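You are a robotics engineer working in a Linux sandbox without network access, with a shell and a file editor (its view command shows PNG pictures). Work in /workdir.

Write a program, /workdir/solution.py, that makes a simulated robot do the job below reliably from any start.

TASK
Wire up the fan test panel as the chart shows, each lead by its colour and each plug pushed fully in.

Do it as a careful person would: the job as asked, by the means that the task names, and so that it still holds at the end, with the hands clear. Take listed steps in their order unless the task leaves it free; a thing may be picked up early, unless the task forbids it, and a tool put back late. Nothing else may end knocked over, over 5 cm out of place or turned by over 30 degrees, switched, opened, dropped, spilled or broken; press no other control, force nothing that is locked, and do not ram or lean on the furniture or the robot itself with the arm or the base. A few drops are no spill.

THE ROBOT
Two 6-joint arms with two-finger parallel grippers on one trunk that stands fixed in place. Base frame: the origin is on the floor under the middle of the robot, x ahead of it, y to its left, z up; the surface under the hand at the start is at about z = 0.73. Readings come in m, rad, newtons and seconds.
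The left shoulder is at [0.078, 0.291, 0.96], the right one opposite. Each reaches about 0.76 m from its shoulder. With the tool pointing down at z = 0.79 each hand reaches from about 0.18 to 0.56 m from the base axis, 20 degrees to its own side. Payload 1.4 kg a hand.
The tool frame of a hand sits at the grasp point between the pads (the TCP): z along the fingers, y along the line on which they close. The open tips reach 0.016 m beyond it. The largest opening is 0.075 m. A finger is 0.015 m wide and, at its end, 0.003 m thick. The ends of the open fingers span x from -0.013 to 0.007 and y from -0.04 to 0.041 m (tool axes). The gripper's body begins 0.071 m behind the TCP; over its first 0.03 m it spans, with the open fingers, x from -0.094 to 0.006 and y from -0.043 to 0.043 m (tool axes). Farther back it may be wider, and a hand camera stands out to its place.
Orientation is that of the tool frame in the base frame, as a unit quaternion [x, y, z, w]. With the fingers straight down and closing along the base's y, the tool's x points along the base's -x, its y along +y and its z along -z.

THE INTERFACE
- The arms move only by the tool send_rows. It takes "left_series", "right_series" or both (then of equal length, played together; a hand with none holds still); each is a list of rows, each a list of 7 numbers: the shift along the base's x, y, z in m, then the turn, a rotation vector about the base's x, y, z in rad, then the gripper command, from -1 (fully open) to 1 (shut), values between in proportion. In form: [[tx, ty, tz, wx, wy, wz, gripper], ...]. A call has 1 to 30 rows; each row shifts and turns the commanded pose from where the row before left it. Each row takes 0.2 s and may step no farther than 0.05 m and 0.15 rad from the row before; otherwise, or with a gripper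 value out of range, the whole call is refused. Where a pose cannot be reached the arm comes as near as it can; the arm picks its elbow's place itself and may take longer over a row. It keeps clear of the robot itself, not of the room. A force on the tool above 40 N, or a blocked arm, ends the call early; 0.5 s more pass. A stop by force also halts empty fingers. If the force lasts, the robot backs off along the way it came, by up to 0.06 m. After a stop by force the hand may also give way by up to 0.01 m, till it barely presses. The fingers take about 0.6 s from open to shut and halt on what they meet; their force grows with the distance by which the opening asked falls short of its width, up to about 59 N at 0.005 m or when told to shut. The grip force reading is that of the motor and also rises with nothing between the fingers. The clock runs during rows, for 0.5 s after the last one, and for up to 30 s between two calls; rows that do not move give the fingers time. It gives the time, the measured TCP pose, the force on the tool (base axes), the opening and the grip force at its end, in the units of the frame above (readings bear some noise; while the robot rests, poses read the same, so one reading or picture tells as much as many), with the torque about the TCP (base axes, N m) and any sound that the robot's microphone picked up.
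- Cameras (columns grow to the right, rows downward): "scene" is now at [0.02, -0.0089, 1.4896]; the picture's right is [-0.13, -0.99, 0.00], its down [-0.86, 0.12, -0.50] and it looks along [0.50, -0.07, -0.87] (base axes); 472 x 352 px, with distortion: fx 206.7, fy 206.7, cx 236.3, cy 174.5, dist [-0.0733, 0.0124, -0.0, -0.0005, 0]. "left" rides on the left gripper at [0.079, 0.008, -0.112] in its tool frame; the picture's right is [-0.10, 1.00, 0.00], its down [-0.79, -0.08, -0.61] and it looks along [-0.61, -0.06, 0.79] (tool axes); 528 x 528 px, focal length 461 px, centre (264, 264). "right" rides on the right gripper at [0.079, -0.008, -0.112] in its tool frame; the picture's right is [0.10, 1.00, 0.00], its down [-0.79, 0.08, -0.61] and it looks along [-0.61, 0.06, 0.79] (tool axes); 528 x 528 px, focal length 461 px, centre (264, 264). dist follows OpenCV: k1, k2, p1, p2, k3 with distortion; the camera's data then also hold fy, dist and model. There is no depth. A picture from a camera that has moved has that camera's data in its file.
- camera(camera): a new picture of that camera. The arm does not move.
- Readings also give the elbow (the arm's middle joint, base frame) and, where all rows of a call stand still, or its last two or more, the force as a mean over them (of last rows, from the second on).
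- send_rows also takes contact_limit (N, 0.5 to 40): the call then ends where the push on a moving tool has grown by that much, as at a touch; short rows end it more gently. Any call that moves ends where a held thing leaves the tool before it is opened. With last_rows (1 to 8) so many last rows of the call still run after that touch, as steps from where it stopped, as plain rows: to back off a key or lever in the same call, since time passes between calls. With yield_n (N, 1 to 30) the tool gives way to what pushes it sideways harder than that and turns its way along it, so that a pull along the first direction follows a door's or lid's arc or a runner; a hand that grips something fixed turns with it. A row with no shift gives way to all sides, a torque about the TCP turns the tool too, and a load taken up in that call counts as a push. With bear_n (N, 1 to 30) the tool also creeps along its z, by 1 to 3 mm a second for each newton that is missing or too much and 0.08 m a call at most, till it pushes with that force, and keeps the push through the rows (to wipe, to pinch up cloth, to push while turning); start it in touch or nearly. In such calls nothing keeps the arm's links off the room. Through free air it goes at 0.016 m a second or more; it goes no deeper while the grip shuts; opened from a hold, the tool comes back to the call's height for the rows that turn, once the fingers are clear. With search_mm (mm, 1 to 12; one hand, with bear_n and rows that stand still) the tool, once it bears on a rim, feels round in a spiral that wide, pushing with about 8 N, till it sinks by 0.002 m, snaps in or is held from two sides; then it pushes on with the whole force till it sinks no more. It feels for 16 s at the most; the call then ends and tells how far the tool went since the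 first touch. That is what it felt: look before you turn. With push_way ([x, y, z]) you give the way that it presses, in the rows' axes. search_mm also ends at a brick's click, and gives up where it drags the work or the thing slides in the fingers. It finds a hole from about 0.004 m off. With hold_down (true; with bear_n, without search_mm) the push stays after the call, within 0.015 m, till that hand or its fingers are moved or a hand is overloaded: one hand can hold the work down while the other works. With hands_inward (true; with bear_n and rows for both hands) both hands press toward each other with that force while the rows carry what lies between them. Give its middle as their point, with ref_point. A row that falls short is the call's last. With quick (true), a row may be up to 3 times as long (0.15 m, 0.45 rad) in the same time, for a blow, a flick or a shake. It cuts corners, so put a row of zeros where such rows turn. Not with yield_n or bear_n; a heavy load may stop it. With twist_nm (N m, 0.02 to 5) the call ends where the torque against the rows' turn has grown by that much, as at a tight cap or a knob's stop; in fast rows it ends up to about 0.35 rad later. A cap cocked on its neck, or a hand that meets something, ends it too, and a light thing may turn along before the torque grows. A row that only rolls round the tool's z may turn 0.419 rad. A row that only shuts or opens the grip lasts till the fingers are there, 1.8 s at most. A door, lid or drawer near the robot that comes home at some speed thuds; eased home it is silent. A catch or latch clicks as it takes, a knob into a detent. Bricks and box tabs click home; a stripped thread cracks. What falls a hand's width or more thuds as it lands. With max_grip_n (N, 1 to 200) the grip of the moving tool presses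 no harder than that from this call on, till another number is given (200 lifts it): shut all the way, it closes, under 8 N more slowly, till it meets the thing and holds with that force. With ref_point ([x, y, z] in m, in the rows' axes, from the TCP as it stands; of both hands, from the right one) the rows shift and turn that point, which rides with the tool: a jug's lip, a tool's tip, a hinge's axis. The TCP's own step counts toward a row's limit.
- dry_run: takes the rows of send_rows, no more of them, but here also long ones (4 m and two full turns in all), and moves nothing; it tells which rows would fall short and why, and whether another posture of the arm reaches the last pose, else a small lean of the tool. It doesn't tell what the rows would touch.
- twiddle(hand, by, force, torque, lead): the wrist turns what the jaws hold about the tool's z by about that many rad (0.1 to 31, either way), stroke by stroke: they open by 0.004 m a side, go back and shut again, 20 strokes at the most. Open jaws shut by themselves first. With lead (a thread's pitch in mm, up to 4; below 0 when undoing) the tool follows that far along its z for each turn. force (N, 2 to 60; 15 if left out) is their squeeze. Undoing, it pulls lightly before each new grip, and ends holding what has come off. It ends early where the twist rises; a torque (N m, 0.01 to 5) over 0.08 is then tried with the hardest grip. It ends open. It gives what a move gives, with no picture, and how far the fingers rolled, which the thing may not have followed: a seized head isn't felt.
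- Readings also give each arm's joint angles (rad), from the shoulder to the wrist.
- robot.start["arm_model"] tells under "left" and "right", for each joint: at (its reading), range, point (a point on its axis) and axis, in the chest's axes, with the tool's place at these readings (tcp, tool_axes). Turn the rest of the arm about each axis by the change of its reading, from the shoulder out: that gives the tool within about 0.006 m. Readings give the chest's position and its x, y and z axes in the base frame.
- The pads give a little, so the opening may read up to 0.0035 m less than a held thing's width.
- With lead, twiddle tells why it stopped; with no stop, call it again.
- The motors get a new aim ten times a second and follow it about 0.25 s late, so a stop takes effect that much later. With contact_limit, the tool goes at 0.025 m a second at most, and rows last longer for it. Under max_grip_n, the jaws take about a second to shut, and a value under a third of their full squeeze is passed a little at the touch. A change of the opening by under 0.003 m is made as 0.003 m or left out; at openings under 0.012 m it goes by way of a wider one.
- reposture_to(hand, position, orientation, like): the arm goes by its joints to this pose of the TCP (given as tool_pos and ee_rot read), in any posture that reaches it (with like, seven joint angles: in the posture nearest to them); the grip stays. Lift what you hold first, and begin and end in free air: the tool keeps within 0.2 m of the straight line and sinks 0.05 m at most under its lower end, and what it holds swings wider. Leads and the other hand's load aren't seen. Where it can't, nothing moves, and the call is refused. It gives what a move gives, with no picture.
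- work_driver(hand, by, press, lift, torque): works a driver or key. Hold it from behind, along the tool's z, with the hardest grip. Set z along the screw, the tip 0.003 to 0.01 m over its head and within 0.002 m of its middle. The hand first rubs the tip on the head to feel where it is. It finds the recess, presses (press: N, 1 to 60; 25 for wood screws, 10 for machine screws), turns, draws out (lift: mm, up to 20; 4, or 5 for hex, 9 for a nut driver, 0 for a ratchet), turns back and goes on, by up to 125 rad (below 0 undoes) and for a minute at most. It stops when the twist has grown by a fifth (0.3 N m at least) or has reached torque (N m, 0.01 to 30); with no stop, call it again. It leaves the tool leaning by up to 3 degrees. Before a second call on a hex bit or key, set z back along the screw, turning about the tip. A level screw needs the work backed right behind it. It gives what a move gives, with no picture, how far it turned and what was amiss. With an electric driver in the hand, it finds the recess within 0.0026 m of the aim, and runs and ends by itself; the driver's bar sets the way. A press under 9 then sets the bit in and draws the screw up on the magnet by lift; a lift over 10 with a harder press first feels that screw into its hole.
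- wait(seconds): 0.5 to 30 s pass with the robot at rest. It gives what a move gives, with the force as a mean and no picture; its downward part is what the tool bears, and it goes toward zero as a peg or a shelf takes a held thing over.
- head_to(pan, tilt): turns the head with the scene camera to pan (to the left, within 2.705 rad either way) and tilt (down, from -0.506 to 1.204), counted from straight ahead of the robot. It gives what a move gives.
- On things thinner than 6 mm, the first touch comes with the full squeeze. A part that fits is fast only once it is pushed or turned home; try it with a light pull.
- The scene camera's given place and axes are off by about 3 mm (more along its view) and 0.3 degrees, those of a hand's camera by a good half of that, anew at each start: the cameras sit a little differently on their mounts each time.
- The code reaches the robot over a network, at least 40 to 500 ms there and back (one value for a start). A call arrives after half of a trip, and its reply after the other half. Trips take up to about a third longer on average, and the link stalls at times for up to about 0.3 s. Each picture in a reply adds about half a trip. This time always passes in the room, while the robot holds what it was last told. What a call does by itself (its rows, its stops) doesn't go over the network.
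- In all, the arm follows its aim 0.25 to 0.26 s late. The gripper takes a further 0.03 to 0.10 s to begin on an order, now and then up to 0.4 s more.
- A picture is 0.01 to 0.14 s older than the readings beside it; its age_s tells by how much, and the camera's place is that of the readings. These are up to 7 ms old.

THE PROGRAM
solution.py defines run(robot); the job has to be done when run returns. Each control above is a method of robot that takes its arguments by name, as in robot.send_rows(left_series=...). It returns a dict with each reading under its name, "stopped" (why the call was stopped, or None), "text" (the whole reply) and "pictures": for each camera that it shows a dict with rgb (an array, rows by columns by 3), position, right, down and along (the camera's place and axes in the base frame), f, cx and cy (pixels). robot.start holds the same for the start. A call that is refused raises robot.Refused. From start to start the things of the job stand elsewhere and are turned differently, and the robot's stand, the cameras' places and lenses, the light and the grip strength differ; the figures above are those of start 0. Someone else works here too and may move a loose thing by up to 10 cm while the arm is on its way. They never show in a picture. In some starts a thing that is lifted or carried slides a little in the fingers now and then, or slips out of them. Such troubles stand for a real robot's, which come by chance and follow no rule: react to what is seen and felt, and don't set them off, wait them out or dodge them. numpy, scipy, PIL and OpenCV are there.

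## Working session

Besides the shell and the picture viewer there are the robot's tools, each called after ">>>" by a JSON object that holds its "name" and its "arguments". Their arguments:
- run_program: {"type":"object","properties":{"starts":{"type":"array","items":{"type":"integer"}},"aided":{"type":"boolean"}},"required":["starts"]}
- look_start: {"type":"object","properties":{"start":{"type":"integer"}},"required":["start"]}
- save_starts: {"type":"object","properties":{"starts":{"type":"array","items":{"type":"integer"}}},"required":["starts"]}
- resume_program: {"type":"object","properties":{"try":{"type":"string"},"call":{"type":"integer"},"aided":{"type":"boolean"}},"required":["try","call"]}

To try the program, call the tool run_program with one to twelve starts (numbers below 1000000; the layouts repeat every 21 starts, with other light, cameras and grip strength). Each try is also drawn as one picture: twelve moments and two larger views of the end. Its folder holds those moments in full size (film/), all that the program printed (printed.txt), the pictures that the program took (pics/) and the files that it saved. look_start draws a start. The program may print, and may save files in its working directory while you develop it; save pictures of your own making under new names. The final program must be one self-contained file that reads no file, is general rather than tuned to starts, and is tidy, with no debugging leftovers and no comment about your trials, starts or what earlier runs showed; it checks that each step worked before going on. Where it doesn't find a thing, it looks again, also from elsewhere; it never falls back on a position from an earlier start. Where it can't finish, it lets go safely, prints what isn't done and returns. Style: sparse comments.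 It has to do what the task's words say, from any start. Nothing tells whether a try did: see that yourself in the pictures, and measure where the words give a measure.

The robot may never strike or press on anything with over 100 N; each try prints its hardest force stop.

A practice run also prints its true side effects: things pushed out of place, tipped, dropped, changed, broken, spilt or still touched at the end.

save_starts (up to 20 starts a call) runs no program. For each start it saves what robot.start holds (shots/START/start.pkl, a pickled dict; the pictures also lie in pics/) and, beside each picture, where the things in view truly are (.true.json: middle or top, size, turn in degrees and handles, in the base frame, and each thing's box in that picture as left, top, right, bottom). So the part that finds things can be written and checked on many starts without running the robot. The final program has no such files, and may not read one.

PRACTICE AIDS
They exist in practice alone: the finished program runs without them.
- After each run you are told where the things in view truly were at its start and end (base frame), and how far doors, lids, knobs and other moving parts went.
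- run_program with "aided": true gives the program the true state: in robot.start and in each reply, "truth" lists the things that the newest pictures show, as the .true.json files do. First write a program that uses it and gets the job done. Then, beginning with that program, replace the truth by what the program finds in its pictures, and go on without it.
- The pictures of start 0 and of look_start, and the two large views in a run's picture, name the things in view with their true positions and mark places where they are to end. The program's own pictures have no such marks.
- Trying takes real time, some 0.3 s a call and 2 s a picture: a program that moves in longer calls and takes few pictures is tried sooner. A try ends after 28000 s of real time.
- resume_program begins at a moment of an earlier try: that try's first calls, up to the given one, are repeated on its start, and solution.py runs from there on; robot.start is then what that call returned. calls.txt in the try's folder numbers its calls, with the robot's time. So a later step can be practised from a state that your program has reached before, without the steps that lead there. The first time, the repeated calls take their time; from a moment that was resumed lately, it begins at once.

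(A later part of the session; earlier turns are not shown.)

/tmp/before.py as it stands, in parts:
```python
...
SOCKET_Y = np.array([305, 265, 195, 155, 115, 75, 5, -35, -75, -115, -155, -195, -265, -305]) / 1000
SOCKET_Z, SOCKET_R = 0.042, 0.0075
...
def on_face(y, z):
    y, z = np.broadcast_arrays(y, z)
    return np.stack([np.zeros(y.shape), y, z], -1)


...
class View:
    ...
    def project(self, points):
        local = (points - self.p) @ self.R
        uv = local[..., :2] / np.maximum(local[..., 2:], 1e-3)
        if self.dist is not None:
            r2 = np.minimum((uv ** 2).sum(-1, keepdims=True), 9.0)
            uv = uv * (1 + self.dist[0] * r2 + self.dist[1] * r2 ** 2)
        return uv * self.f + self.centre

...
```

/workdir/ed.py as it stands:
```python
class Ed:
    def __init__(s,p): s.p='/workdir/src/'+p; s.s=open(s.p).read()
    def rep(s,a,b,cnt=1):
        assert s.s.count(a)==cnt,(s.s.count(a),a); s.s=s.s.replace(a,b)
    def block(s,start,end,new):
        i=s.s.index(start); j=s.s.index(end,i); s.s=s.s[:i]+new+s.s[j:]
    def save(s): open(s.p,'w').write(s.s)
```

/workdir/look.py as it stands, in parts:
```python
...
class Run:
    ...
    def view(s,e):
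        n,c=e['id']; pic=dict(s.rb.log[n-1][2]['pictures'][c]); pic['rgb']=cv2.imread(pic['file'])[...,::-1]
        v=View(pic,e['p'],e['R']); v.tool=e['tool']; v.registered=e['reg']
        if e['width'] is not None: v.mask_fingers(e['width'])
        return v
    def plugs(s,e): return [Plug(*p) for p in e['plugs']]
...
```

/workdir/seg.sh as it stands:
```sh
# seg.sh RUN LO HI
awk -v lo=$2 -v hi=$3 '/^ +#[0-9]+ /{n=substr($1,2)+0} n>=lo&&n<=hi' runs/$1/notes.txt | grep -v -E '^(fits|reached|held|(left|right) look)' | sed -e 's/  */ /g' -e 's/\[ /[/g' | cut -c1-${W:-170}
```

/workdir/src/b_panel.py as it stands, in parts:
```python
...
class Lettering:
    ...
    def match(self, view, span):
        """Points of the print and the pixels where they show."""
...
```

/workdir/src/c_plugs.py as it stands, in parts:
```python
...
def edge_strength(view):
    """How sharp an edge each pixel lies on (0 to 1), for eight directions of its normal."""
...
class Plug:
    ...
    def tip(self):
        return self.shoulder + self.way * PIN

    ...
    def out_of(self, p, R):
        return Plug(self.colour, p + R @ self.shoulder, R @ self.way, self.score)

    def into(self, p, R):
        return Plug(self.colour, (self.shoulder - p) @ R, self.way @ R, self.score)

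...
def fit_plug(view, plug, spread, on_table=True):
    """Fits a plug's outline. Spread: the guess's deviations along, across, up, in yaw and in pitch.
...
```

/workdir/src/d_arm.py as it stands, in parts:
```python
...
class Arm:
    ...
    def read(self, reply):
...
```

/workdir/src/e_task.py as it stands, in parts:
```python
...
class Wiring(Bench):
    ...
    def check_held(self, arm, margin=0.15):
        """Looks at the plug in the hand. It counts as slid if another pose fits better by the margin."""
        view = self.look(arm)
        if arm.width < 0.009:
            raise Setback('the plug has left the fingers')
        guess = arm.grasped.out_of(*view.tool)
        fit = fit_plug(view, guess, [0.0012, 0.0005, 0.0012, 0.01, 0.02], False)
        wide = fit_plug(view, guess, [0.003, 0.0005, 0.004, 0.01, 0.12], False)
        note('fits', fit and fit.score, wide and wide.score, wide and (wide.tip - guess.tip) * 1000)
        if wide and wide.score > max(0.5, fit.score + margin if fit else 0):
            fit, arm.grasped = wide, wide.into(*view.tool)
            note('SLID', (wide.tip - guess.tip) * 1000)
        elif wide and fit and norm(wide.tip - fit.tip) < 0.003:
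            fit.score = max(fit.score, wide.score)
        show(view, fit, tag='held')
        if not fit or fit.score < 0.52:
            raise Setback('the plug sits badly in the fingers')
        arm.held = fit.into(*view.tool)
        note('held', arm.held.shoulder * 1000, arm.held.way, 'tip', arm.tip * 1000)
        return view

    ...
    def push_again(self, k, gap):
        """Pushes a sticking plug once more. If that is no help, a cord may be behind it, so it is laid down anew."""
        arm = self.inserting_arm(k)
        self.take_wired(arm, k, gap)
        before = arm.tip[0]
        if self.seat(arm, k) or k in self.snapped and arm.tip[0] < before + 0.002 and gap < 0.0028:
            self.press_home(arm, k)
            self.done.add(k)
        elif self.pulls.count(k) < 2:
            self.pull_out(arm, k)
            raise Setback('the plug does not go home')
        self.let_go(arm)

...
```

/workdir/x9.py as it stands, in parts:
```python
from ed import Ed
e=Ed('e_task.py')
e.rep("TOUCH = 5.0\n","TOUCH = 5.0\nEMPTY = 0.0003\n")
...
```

View /workdir/v/a.png

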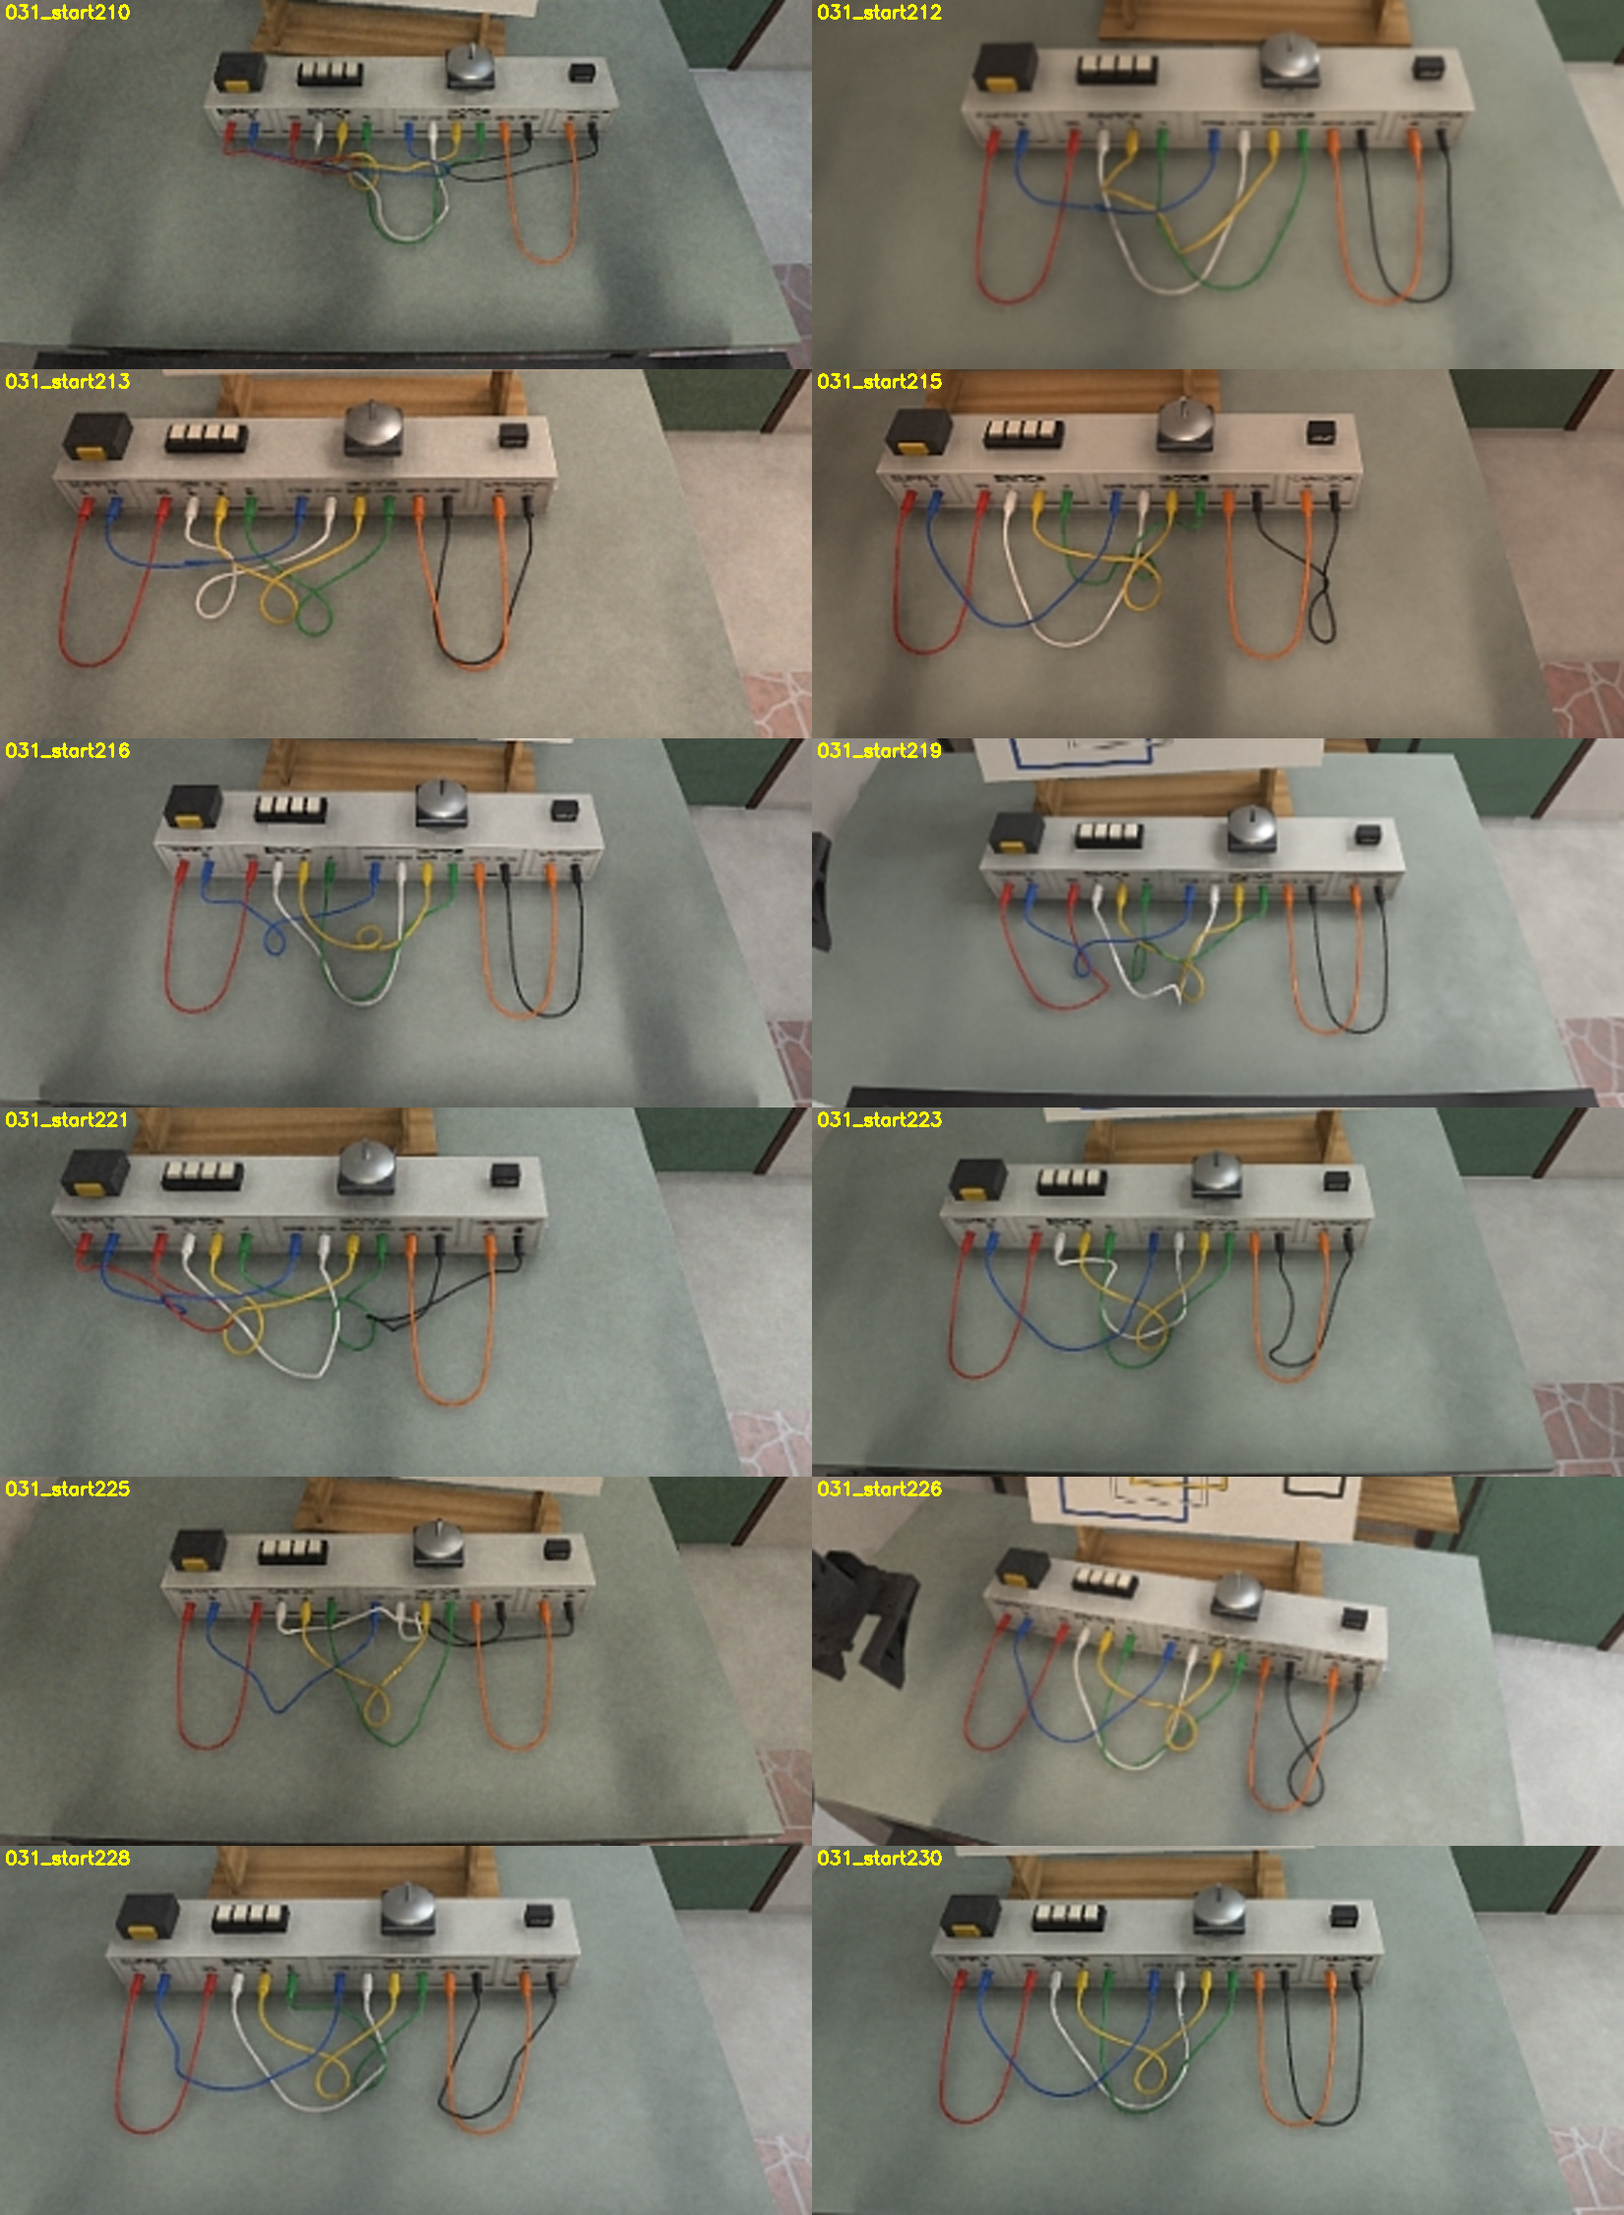

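```bash
cd /workdir && W=170 sh seg.sh 031_start213 130 136; W=170 sh seg.sh 031_start228 225 230; W=130 sh seg.sh 031_start213 15 50
```

```text
 #130 camera t=None 
found black [-111.32 -371.32 6.28 13.48 1. ]
PLAN black [-96.73 -367.83 6.21] 13.478 B try 0 cover 0.000
HOLD right 0.593 0.000 None
 #131 send_rows t=151.9 
 right at [-128.34 -374.9 43.71] lag [-2.77 19.61 10.14 -18.09 -4.85 -3.97] F [-0.1 1.1 3.2] w 25.900 
 #132 camera t=None 
hover 0.984 [1.04 1.3 0.29] -0.773 tilt -0.000
 #133 send_rows t=153.8 
 right at [-127.77 -373.52 18.67] lag [-2.4 20.2 6.78 -18.54 -0.31 -2.29] F [-1.6 -0.7 5.4] w 25.900 
 #134 send_rows t=154.8 
 right at [-124.82 -373.17 19.24] lag [0.48 17.27 6.85 -2.51 -0.7 1.81] F [0.1 -0.4 3.1] w 12.300 
 #135 send_rows t=155.7 stopped in row 2 (right hand): the force on the tool passed its limit at 40 N (the readings are from after the stop); the commanded pose is now th
TROUBLE stopped in row 2 (right hand): the force on the tool passed its limit at 40 N (the readings are from after the stop); the commanded pose is now the measured one [
 #136 reposture_to t=156.4 
 right at [-127.1 -373.99 18.62] lag [0. 0. 0. 0. 0. 0.] F [-0.5 0.1 -0.7] w 12.300 
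SETBACK stopped in row 2 (right hand): the force on the tool passed its limit at 40 N (the readings are from after the stop); the commanded pose is now the measured one
 #225 camera t=None 
found red [-181.28 184.09 6.38 0.98 1. ] [-182.29 251.8 6.22 1.14 1. ]
PLAN red [-166.29 184.34 6.24] 0.975 IN try 0 cover 0.567
HOLD left 0.593 0.000 None
 #226 send_rows t=355.3 
 left at [-200.14 184.47 37.57] lag [-4.81 -3.06 3.07 10.12 -5.43 -6.79] F [0.8 -0.6 2. ] w 25.900 
 #227 camera t=None 
hover 1.000 [-0.71 -0.66 0.26] -0.050 tilt -0.000
 #228 send_rows t=357.7 stopped in row 4 (left hand): the force on the tool passed its limit at 40 N (the readings are from after the stop); the commanded pose is now the
TROUBLE stopped in row 4 (left hand): the force on the tool passed its limit at 40 N (the readings are from after the stop); the commanded pose is now the measured one []
 #229 reposture_to t=358.6 
 left at [-200.83 183.63 19.48] lag [0.45 0.13 0.82 -1.61 -0.25 0.06] F [-1.3 -0.6 1.4] w 25.900 
SETBACK stopped in row 4 (left hand): the force on the tool passed its limit at 40 N (the readings are from after the stop); the commanded pose is now the measured one
 #230 send_rows t=359.9 
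 left at [-200.83 183.23 19.44] lag [1.46 -0.19 -0.66 1.68 2.31 -0.08] F [-0.1 0.2 0.3] w 23.100 
 #15 camera t=None 
found black [-53.12 17.51 6.94 -9.74 1. ] [-65.51 -49.31 7. -10.93 1. ]
PLAN black [-50.79 -52.16 6.99] -10.935 B try 0 cover 0.389
HOLD right 0.593 0.000 None
 #16 send_rows t=26.3 
 right at [-83.89 -46.8 38.5 ] lag [1.15 17.02 2.04 -4.54 5.22 -0.41] F [2.7 3.4 1.4] w 26.200 
 #17 camera t=None 
hover 0.969 [1.38 -0.08 -0.49] 0.573 tilt -0.000
 #18 send_rows t=28.3 
 right at [-81.65 -48.34 17.59] lag [-1.82 26.37 0.54 -11.75 0.03 -4.21] F [-5.5 -5.3 4.3] w 25.900 
 #19 send_rows t=29.2 
 right at [-80.64 -47.95 17.86] lag [-1.88 23.75 5.79 -11.65 -3.26 -5.19] F [-3.8 -6.6 2.8] w 11.900 
 #20 send_rows t=30.8 
 right at [-106.24 -44.13 81.58] lag [-1.27 -14.27 -33.44 23.39 -3.48 4.41] F [-0.6 -0.9 -2.9] w 11.500 
 #21 camera t=None 
 #22 send_rows t=33.0 
 right at [-105.01 -128.56 86.29] lag [-8.87 -15.94 12.96 -15.16 -9.36 -9.25] F [5.1 7.2 -1.4] w 11.500 
 #23 send_rows t=34.2 
 right at [-101.72 -215.17 84.98] lag [-4.45 -14.54 8.91 -7.25 -6.37 -6.55] F [2.4 3.6 0.3] w 11.500 
 #24 send_rows t=35.8 
 right at [-83.62 -299.88 55.41] lag [-6.82 8.45 -15.14 2.74 -5.62 -8.07] F [-6.6 -2.7 0.8] w 11.500 
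 #25 send_rows t=36.8 
 right at [-55.9 -305.4 45.78] lag [-7.89 15.51 -22.26 16.05 -5.36 -1.55] F [-6.1 -1.6 0.6] w 11.500 
 #26 camera t=None 
steer [-9.59 0.77 -5.84] error [-2.41 -0.47]
 #27 send_rows t=38.2 
 right at [-55.18 -306.55 46.24] lag [-6.29 12.23 -12.81 5.09 8.35 -1.43] F [-0.3 -0.1 -0.4] w 11.500 
steer [-8.73 -1.25 -6. ] error [-0.27 0.29]
 #28 send_rows t=39.4 
 right at [-45.81 -308.31 50.68] lag [0.3 12.74 -10.17 38.13 -3.75 -1.41] F [-7.7 -1.7 -0.4] w 11.500 
 #29 camera t=None 
SLID [-0.04 1.12 5.05]
touch [0.29 -1.18 5.17]
slide 0.288 5.170
 #30 send_rows t=40.7 
 right at [-46.89 -307.31 49.91] lag [0.12 16.11 -9.72 38.18 -3.77 -1.41] F [-8.9 -2. 2. ] w 11.500 
slide 0.048 5.021
 #31 send_rows t=41.5 
 right at [-46.87 -307.3 49.91] lag [-0.05 18.14 -2.61 27.26 -3.71 -1.43] F [-8.9 -2.2 1.8] w 11.500 
slide 0.049 4.762
 #32 send_rows t=42.2 
 right at [-46.97 -307.35 49.81] lag [0.05 22.12 -2.81 27.14 -3.74 -1.41] F [-8.6 -1.1 2.4] w 11.500 
slide -0.056 4.648
 #33 send_rows t=43.0 
 right at [-46.97 -307.33 49.73] lag [-0.1 25.92 -2.72 27.25 -3.66 -1.44] F [-8.1 -1.4 3.5] w 11.500 
slide -0.051 4.564
 #34 send_rows t=43.8 
 right at [-46.93 -307.63 48.43] lag [-0.75 25.22 1.1 24.09 -5.47 -1.48] F [-7.3 -0.8 4.2] w 11.500 
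slide -0.023 3.104
 #35 send_rows t=44.5 
 right at [-46.84 -308.15 45.18] lag [-0.57 20.12 1.18 31.17 -8.51 -1.47] F [-8.2 -2.1 2. ] w 11.500 
 #36 send_rows t=47.3 
 right at [-47.54 -305.89 46.02] lag [-6.6 6.7 -2.24 -29.72 -4.17 -2.99] F [-0.4 0.2 2.6] w 11.500 
test B touched 0.061 tip [-0.85 0.11 -1.73] False
 #37 camera t=None 
SLID [0.15 0.09 1.7 ]
 #38 send_rows t=48.9 
 right at [-55.61 -303.31 41.24] lag [-13.72 9.89 -10.08 10.02 -9.49 -9.31] F [-7. -2.5 1.9] w 11.500 
 #39 camera t=None 
steer [-7.83 5.32 -5.27] error [-6.69 0.44]
 #40 send_rows t=50.3 
 right at [-53.2 -308.97 42.48] lag [-9.13 8.89 -5.59 3.81 3.31 -7.39] F [-1.8 -0.8 1.7] w 11.500 
steer [-5.6 -3.78 -3.6 ] error [2.74 0.11]
 #41 send_rows t=51.1 
 right at [-53.29 -307.9 42.49] lag [-6.32 9.67 -6.4 5.54 -2.9 -5.5 ] F [0.3 1.2 1.2] w 11.500 
steer [-5.71 -2.36 -3.73] error [1.33 0.19]
 #42 send_rows t=51.8 
 right at [-53.47 -308.03 41.94] lag [-7.14 8.14 -5.34 4.16 -10.57 -5.43] F [-1.7 -0.6 1.3] w 11.500 
steer [-5.9 -2.49 -4.37] error [1.42 0.72]
 #43 send_rows t=52.6 
 right at [-53.77 -306.5 42.04] lag [-5.75 8.7 -5.16 4.14 -6.27 -4.48] F [-2.8 -1.2 1. ] w 11.500 
 #44 send_rows t=53.8 
 right at [-45.29 -305.82 46.09] lag [-2.07 9.27 -0.71 32.96 -10.62 -4.32] F [-8.8 -1.4 -0.6] w 11.500 
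 #45 camera t=None 
touch [1.85 0.65 0.65]
slide 1.846 0.648
 #46 send_rows t=57.1 
 right at [-46.23 -305.66 47.5 ] lag [-3.34 5.99 -0.43 -21.45 1.63 -3.69] F [-2.3 -0.1 1.5] w 11.500 
test B touched 1.846 tip [1.49 0.47 -0.36] False
 #47 camera t=None 
SLID [0.35 -0.02 6.7 ]
 #48 send_rows t=58.6 
 right at [-56.57 -304.41 39.24] lag [-12.16 14.28 -13.54 4.06 -7.73 -8.61] F [-5.5 -0.3 1.5] w 11.500 
 #49 camera t=None 
steer [-9.07 1.69 -6.7 ] error [-3.24 2.18]
 #50 send_rows t=59.9 
 right at [-54.58 -308.92 40.86] lag [-8.08 -12.52 -9.22 -1.9 4.23 -6.6 ] F [1.9 0.7 -2.6] w 11.500 
steer [-7.52 -3.19 -5.39] error [1.88 1.59]
```

```bash
cd /workdir && cat g100.py | head -30; python3 g100.py 031_start213:16:75 && echo ok; grep -n "^fits\|^held" runs/031_start213/notes.txt | head -24 | cut -c1-140
```

```text
from look import *
ims=[]
for spec in sys.argv[1:]:
    n,lo,hi=spec.split(':'); r=Run(n); es=r.pics(int(lo),int(hi),'held,hover'); es=es[:4]+es[4:][::max(1,(len(es)-4)//4)][:4]
    own=[r.draw(e,(150,170,390,420),2)[::1,::1] for e in es]; ims+=own+[np.zeros_like(own[0])]*(-len(own)%4)
sheet([cv2.resize(i,None,fx=.9,fy=.9,interpolation=cv2.INTER_AREA) for i in ims],4)
ok
54:fits 0.643 0.643 [-0.22  0.35 -0.59]
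55:held [-20.22   0.26  27.58] [-0.83  0.    0.56] tip [-60.61 -52.2   68.89]
66:fits 0.643 0.655 [-0.22  0.39 -0.85]
67:held [-20.23   0.38  27.62] [-0.83  0.    0.56] tip [  -9.59 -304.23   35.76]
76:fits 0.750 0.909 [-0.04  1.12  5.05]
78:held [-23.76   1.06  23.2 ] [-0.83  0.    0.56] tip [   0.29 -306.18   46.77]
103:fits 0.692 0.765 [0.15 0.09 1.7 ]
105:held [-25.09   1.2   23.22] [-0.86  0.    0.51] tip [   1.73 -307.06   42.14]
110:fits 0.639 0.735 [-0.66 -0.05 -7.22]
111:held [-24.99   1.18  23.2 ] [-0.86  0.    0.51] tip [  -7.83 -299.68   35.53]
128:fits 0.667 0.675 [ 1.56 -0.07  5.22]
129:held [-25.62   1.15  22.74] [-0.86  0.    0.51] tip [   1.85 -304.35   41.45]
137:fits 0.611 0.703 [ 0.35 -0.02  6.7 ]
139:held [-27.64   1.14  18.23] [-0.9   0.    0.43] tip [   1.49 -304.78   48.53]
144:fits 0.548 0.512 [1.76 0.   2.26]
145:held [-27.91   1.12  18.06] [-0.9  -0.    0.43] tip [  -9.07 -303.31   36.4 ]
162:fits 0.571 0.667 [ 1.93 -0.14  1.62]
163:held [-28.05   1.2   17.94] [-0.9   0.    0.43] tip [   2.4  -303.49   44.96]
183:fits 0.591 0.625 [ 1.77 -0.03  1.17]
185:held [-28.77   1.05  16.6 ] [-0.9  -0.    0.44] tip [   3.23 -303.83   46.27]
190:fits 0.525 0.564 [ 1.21 -0.06  2.95]
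191:held [-29.31   1.05  16.35] [-0.9  -0.    0.45] tip [ -11.38 -304.46   34.58]
208:fits 0.610 0.667 [ 0.33  0.08 -1.05]
209:held [-28.72   1.13  16.81] [-0.89 -0.    0.45] tip [   2.3  -303.11   44.23]
```

View /workdir/v/a.png

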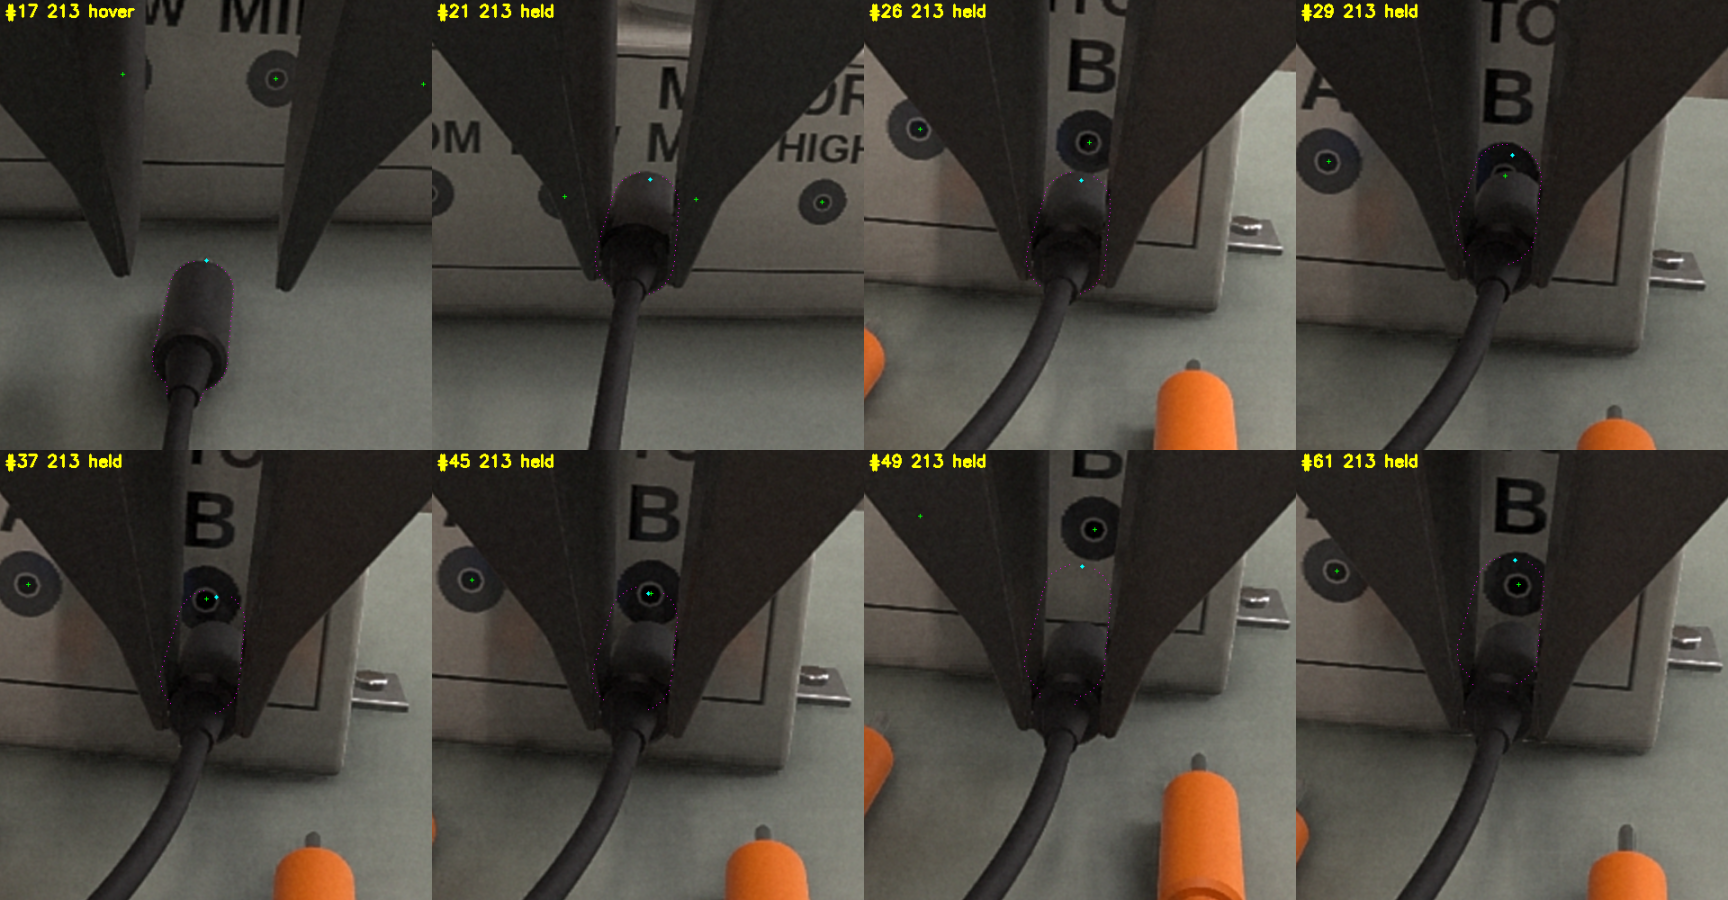

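```bash
cd /workdir && cat > g105.py <<'E'
import glob,re,collections
for f in sorted(glob.glob('runs/0[23]*/notes.txt')):
    if not re.search(r'/0(25|29|3\d)_',f): continue
    L=open(f).read().split('\n'); col=None; n=0
    for i,l in enumerate(L):
        m=re.match(r'\s*#(\d+)',l)
        if m: n=int(m.group(1))
        if l.startswith('PLAN') or l.startswith('DRAW'): col=l.split()[1]
        if l.startswith('SLID'):
            nxt=[x for x in L[i+1:i+4] if not x.startswith('held')][0]
            if nxt.startswith('touch'):
                after=next((x for x in L[i+1:] if x.startswith(('test','SETBACK'))),'')
                prev=[x for x in L[:i] if x.startswith('fits')][-2:]
                print(f[5:17],n,col,' '.join(l.split())[5:],'|',' '.join(prev[0].split()[1:3]),'|',' '.join(prev[1].split()[1:3]),'|',' '.join(after.split())[:70])
E
python3 g105.py
```

```text
025_start34/ 436 blue [ 0.49 -0.24 8.96] | 0.600 0.787 | 0.590 0.840 | test COM touched 0.522 tip [ 9.08 -2.08 -1.41] False
030_start112 271 red [ 1.5 -0.63 2.06] | 0.737 0.722 | 0.650 0.825 | test L touched 2.897 tip [ 2.42 -0.12 4.6 ] False
030_start75/ 29 black [-1.08 0.11 6.13] | 0.561 0.585 | 0.513 0.730 | test B touched 3.288 tip [ 9.13 -0.15 4.72] False
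031_start212 734 orange [ 1.19 -0.05 0.5 ] | 0.872 0.933 | 0.806 1.000 | test AUX touched 0.350 tip [5.29 0.73 0.25] False
031_start213 29 black [-0.04 1.12 5.05] | 0.643 0.655 | 0.750 0.909 | test B touched 0.061 tip [-0.85 0.11 -1.73] False
031_start213 429 red [ 2.87 -0.38 -0.42] | 0.816 0.825 | 0.706 0.875 | test IN touched 3.877 tip [11.27 0.81 2.16] False
031_start216 433 yellow [4.05 0.83 1.01] | 0.818 0.857 | 0.724 0.884 | test MID touched 8.156 tip [12.58 2.6 -2.42] False
031_start223 99 white [ 0.55 -0.34 -1.04] | 0.943 0.943 | 0.758 0.914 | test 1 touched 3.563 tip [ 8.52 -0.03 1.58] False
031_start223 294 yellow [ 4.25 -0.37 0.18] | 0.939 0.946 | 0.788 0.972 | test MID touched 5.501 tip [10.21 -0.01 -0.73] False
031_start223 466 orange [4.01 0.58 0.33] | 0.842 0.972 | 0.758 0.943 | test AUX touched 3.313 tip [7.72 1.62 6.38] False
031_start228 30 black [-1.36 0.91 4.48] | 0.741 0.515 | 0.656 0.810 | test B touched 3.199 tip [8.32 2.04 1.52] False
031_start230 30 black [-0.45 0.72 5.31] | 0.684 0.714 | 0.684 0.857 | test B touched 4.257 tip [9.83 1.52 1.5 ] False
031_start230 53 black [0.16 0.32 0.17] | 0.710 0.700 | 0.690 0.871 | test RUN touched 0.773 tip [7.76 1.41 2.41] False
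```

```bash
cd /workdir && cat look.py; cat g101.py | head -40
```

```text
from replay import *
G=load(build.source(),None,quiet=True); globals().update({k:v for k,v in G.items() if k not in('run','shown')})
class Run:
    def __init__(s,name):
        s.d='/workdir/runs/'+name; s.rb=Fake(s.d); s.shown=pickle.load(open(s.d+'/shown.pkl','rb'))
    def view(s,e):
        n,c=e['id']; pic=dict(s.rb.log[n-1][2]['pictures'][c]); pic['rgb']=cv2.imread(pic['file'])[...,::-1]
        v=View(pic,e['p'],e['R']); v.tool=e['tool']; v.registered=e['reg']
        if e['width'] is not None: v.mask_fingers(e['width'])
        return v
    def plugs(s,e): return [Plug(*p) for p in e['plugs']]
    def truth(s,e): return s.rb.log[e['id'][0]-1][2].get('truth')
    def at(s,n): return [e for e in s.shown if e['id'][0]==n][-1]
    def pics(s,lo=0,hi=10**9,tag=None):
        last={}
        for e in s.shown:
            if lo<=e['id'][0]<=hi and (tag is None or any(e['tag'].startswith(t) for t in tag.split(','))): last[e['id']]=e
        return list(last.values())
    def draw(s,e,crop=None,scale=1,plugs=None,v=None):
        v=v or s.view(e)
        if v.dist is not None: crop,scale=(70,135,400,285),max(2,scale)
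        return render(G,(e['id'][0],v,s.plugs(e) if plugs is None else plugs,s.d.split('start')[-1]+' '+e['tag'],(v.p,v.R)),crop or (0,130,528,528),scale)
if __name__=='__main__':
    r=Run(sys.argv[1]); es=r.pics(int(sys.argv[2]),int(sys.argv[3]),sys.argv[4] if len(sys.argv)>4 else None)
    ims=[r.draw(e) for e in es[:16]]; ims=[cv2.resize(i,(528,int(528*i.shape[0]/i.shape[1]))) for i in ims]; sheet(ims,4 if len(ims)>9 else 3); print(len(es))
from look import *
def refit2(view, plug):
    fits = []
    for tilt, lift in ((0.0,0), (0.15,0), (0.3,0), (0.42,0), (0.0,0.004), (0.0,0.009)):
        spread = [0.003 if view.registered else 0.005, 0.004, 0.0015 if lift else 0.0007, 0.1, 0.04 if tilt or lift else 0.02]
        g=plug.resting(tilt); g.shoulder=g.shoulder+Z*lift
        fit = fit_plug(view, g, spread, False)
        if fit and (fit.score > 0.7 or fit.score > 0.45 and filled(view, fit)):
            fit.lift=lift; fits.append(fit)
            if fit.score > 0.93:
                break
    return max(fits, key=lambda fit: fit.score - 0.3 * fit.tilt - 0.08*bool(fit.lift), default=None)
ims=[];n=0
for d in sorted(sum((glob.glob('runs/'+g) for g in sys.argv[1:]),[])):
    r=Run(d[5:]); last=[]; guess=None; notes=open(r.d+'/notes.txt').read().split('\n'); m=0; plans={}
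    for l in notes:
        w=l.split()
        if w and w[0][0]=='#': m=int(w[0][1:])
        if w and w[0]=='PLAN': plans[m]=np.array(l.split('[')[1].split(']')[0].split(),float)/1000
    for e in r.shown:
        if e['tag'].startswith('lying') and e['id'][0] in plans and e['plugs']: guess=min(r.plugs(e),key=lambda q:norm(q.shoulder-plans[e['id'][0]]))
        if e['tag']=='hover':
            pl=(r.plugs(e) or [None])[0]; n+=1
            if pl is None or pl.score<0.93 or pl.tilt>0.06:
                v=r.view(e); f=refit2(v,guess)
                if f and f.lift:
                    u=np.clip((527-v.project(f.middle)).astype(int),60,468); pair=[]
                    for q in (pl,f):
                        im=r.draw(e,(u[0]-45,u[1]-55,u[0]+45,u[1]+55),2,[q] if q else [],v); im[:22]=0
                        if q: cv2.putText(im,'%s#%d %.0f %.2f z%.0f'%(d.split('start')[1],e['id'][0],np.degrees(q.tilt),q.score,q.middle[2]*1000),(1,14),0,0.45,(0,255,255),1)
                        pair.append(im)
                    ims.append(np.hstack(pair))
            guess=pl or guess
sheet(ims[:30],5); print(len(ims),n)
```

```bash
cd /workdir && cat > g106.py <<'E'
from look import *
def blank(view):
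    mask=np.zeros(view.grey.shape,np.uint8); a=np.linspace(0,np.pi,24)
    for y in SOCKET_Y:
        cv2.polylines(mask,[np.round(view.project(on_face(y+SOCKET_R*np.cos(a),SOCKET_Z+SOCKET_R*np.sin(a)))).astype(np.int32)],False,1,7)
    edge_strength(view)[:,mask>0]=0
def both(v,g):
    f=fit_plug(v,g,[0.0012,0.0005,0.0012,0.01,0.02],False); w=fit_plug(v,g,[0.003,0.0005,0.004,0.01,0.12],False)
    return [f.score if f else 0,w.score if w else 0,(w.tip-g.tip)[2]*1000 if w else 0,(f.tip-g.tip)[2]*1000 if f else 0]
out=[]
for d in sorted(sum((glob.glob('runs/'+g) for g in sys.argv[1:]),[])):
    r=Run(d[5:]); first=None
    for e in r.shown:
        if e['tag']=='hover': first=None
        if e['tag']=='held' and e['plugs'] and e['plugs'][0][0]=='black':
            pl=r.plugs(e)[0]
            if first is None: first=pl.into(*e['tool']); continue
            g=first.out_of(*e['tool'])
            if g.tip[0]<-0.02: continue
            v=r.view(e); a=both(v,g); v.edges=None
            if v.registered: blank(v)
            b=both(v,g); out.append([g.tip[0]*1000,*a,*b])
            if max(abs(a[2])*(a[1]>a[0]+.1),abs(b[2])*(b[1]>b[0]+.1))>2.5 or b[0]<0.55: print(d[5:],e['id'][0],np.round(out[-1],2),v.registered,flush=True)
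o=np.array(out); print(len(o),'means',o.mean(0),'std',o.std(0))
E
(python3 g106.py '030_*' > /tmp/a.txt & python3 g106.py '031_*' > /tmp/b.txt; wait); cat /tmp/a.txt /tmp/b.txt
```

```text
030_start71 58 [  0.17   0.76   0.86   2.24   0.39   0.71   0.87 -10.36   0.2 ] True
56 means [-2.61  0.78  0.77  0.79 -0.03  0.75  0.77 -0.37 -0.02] std [4.78 0.08 0.09 1.8  0.22 0.08 0.08 2.43 0.21]
031_start212 31 [  1.03   0.67   0.7    8.83  -0.15   0.36   0.74 -10.05  -0.1 ] True
031_start212 46 [ 1.2   0.72  0.65  1.51  0.74  0.41  0.74 -8.72  0.25] True
031_start212 83 [ 0.73  0.77  0.75  1.78  0.76  0.62  0.76 -6.73  0.64] True
031_start213 45 [ 0.14  0.59  0.77 -8.36 -0.01  0.59  0.77 -8.36 -0.01] True
031_start213 47 [ 0.09  0.53  0.52  0.   -0.03  0.53  0.58  0.1  -0.03] True
031_start213 201 [ 2.52  0.71  0.83  2.76  0.32  0.68  0.72 -6.46  0.13] True
031_start228 30 [ 1.38  0.65  0.84  5.19  0.15  0.65  0.58  0.04 -0.03] True
031_start230 26 [-7.95  0.68  0.81 10.82 -0.02  0.68  0.67 -0.07 -0.02] True
90 means [-3.29  0.73  0.72  0.94  0.02  0.71  0.71 -1.21  0.  ] std [5.01 0.09 0.08 4.35 0.24 0.09 0.08 3.06 0.22]
```

```bash
cd /workdir && python3 - <<'E'
from ed import Ed
e=Ed('e_task.py')
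e.rep('''        guess = arm.grasped.out_of(*view.tool)
''','''        guess = arm.grasped.out_of(*view.tool)
        # A black plug's outline merges with the socket's dark disc.
        if guess.colour == 'black' and guess.tip[0] > -0.003:
            return view
''')
e.rep("elif self.pulls.count(k) < 2:","elif self.pulls.count(k) < 4:")
e.save()
E
python3 build.py
```

```text
2059 lines
```

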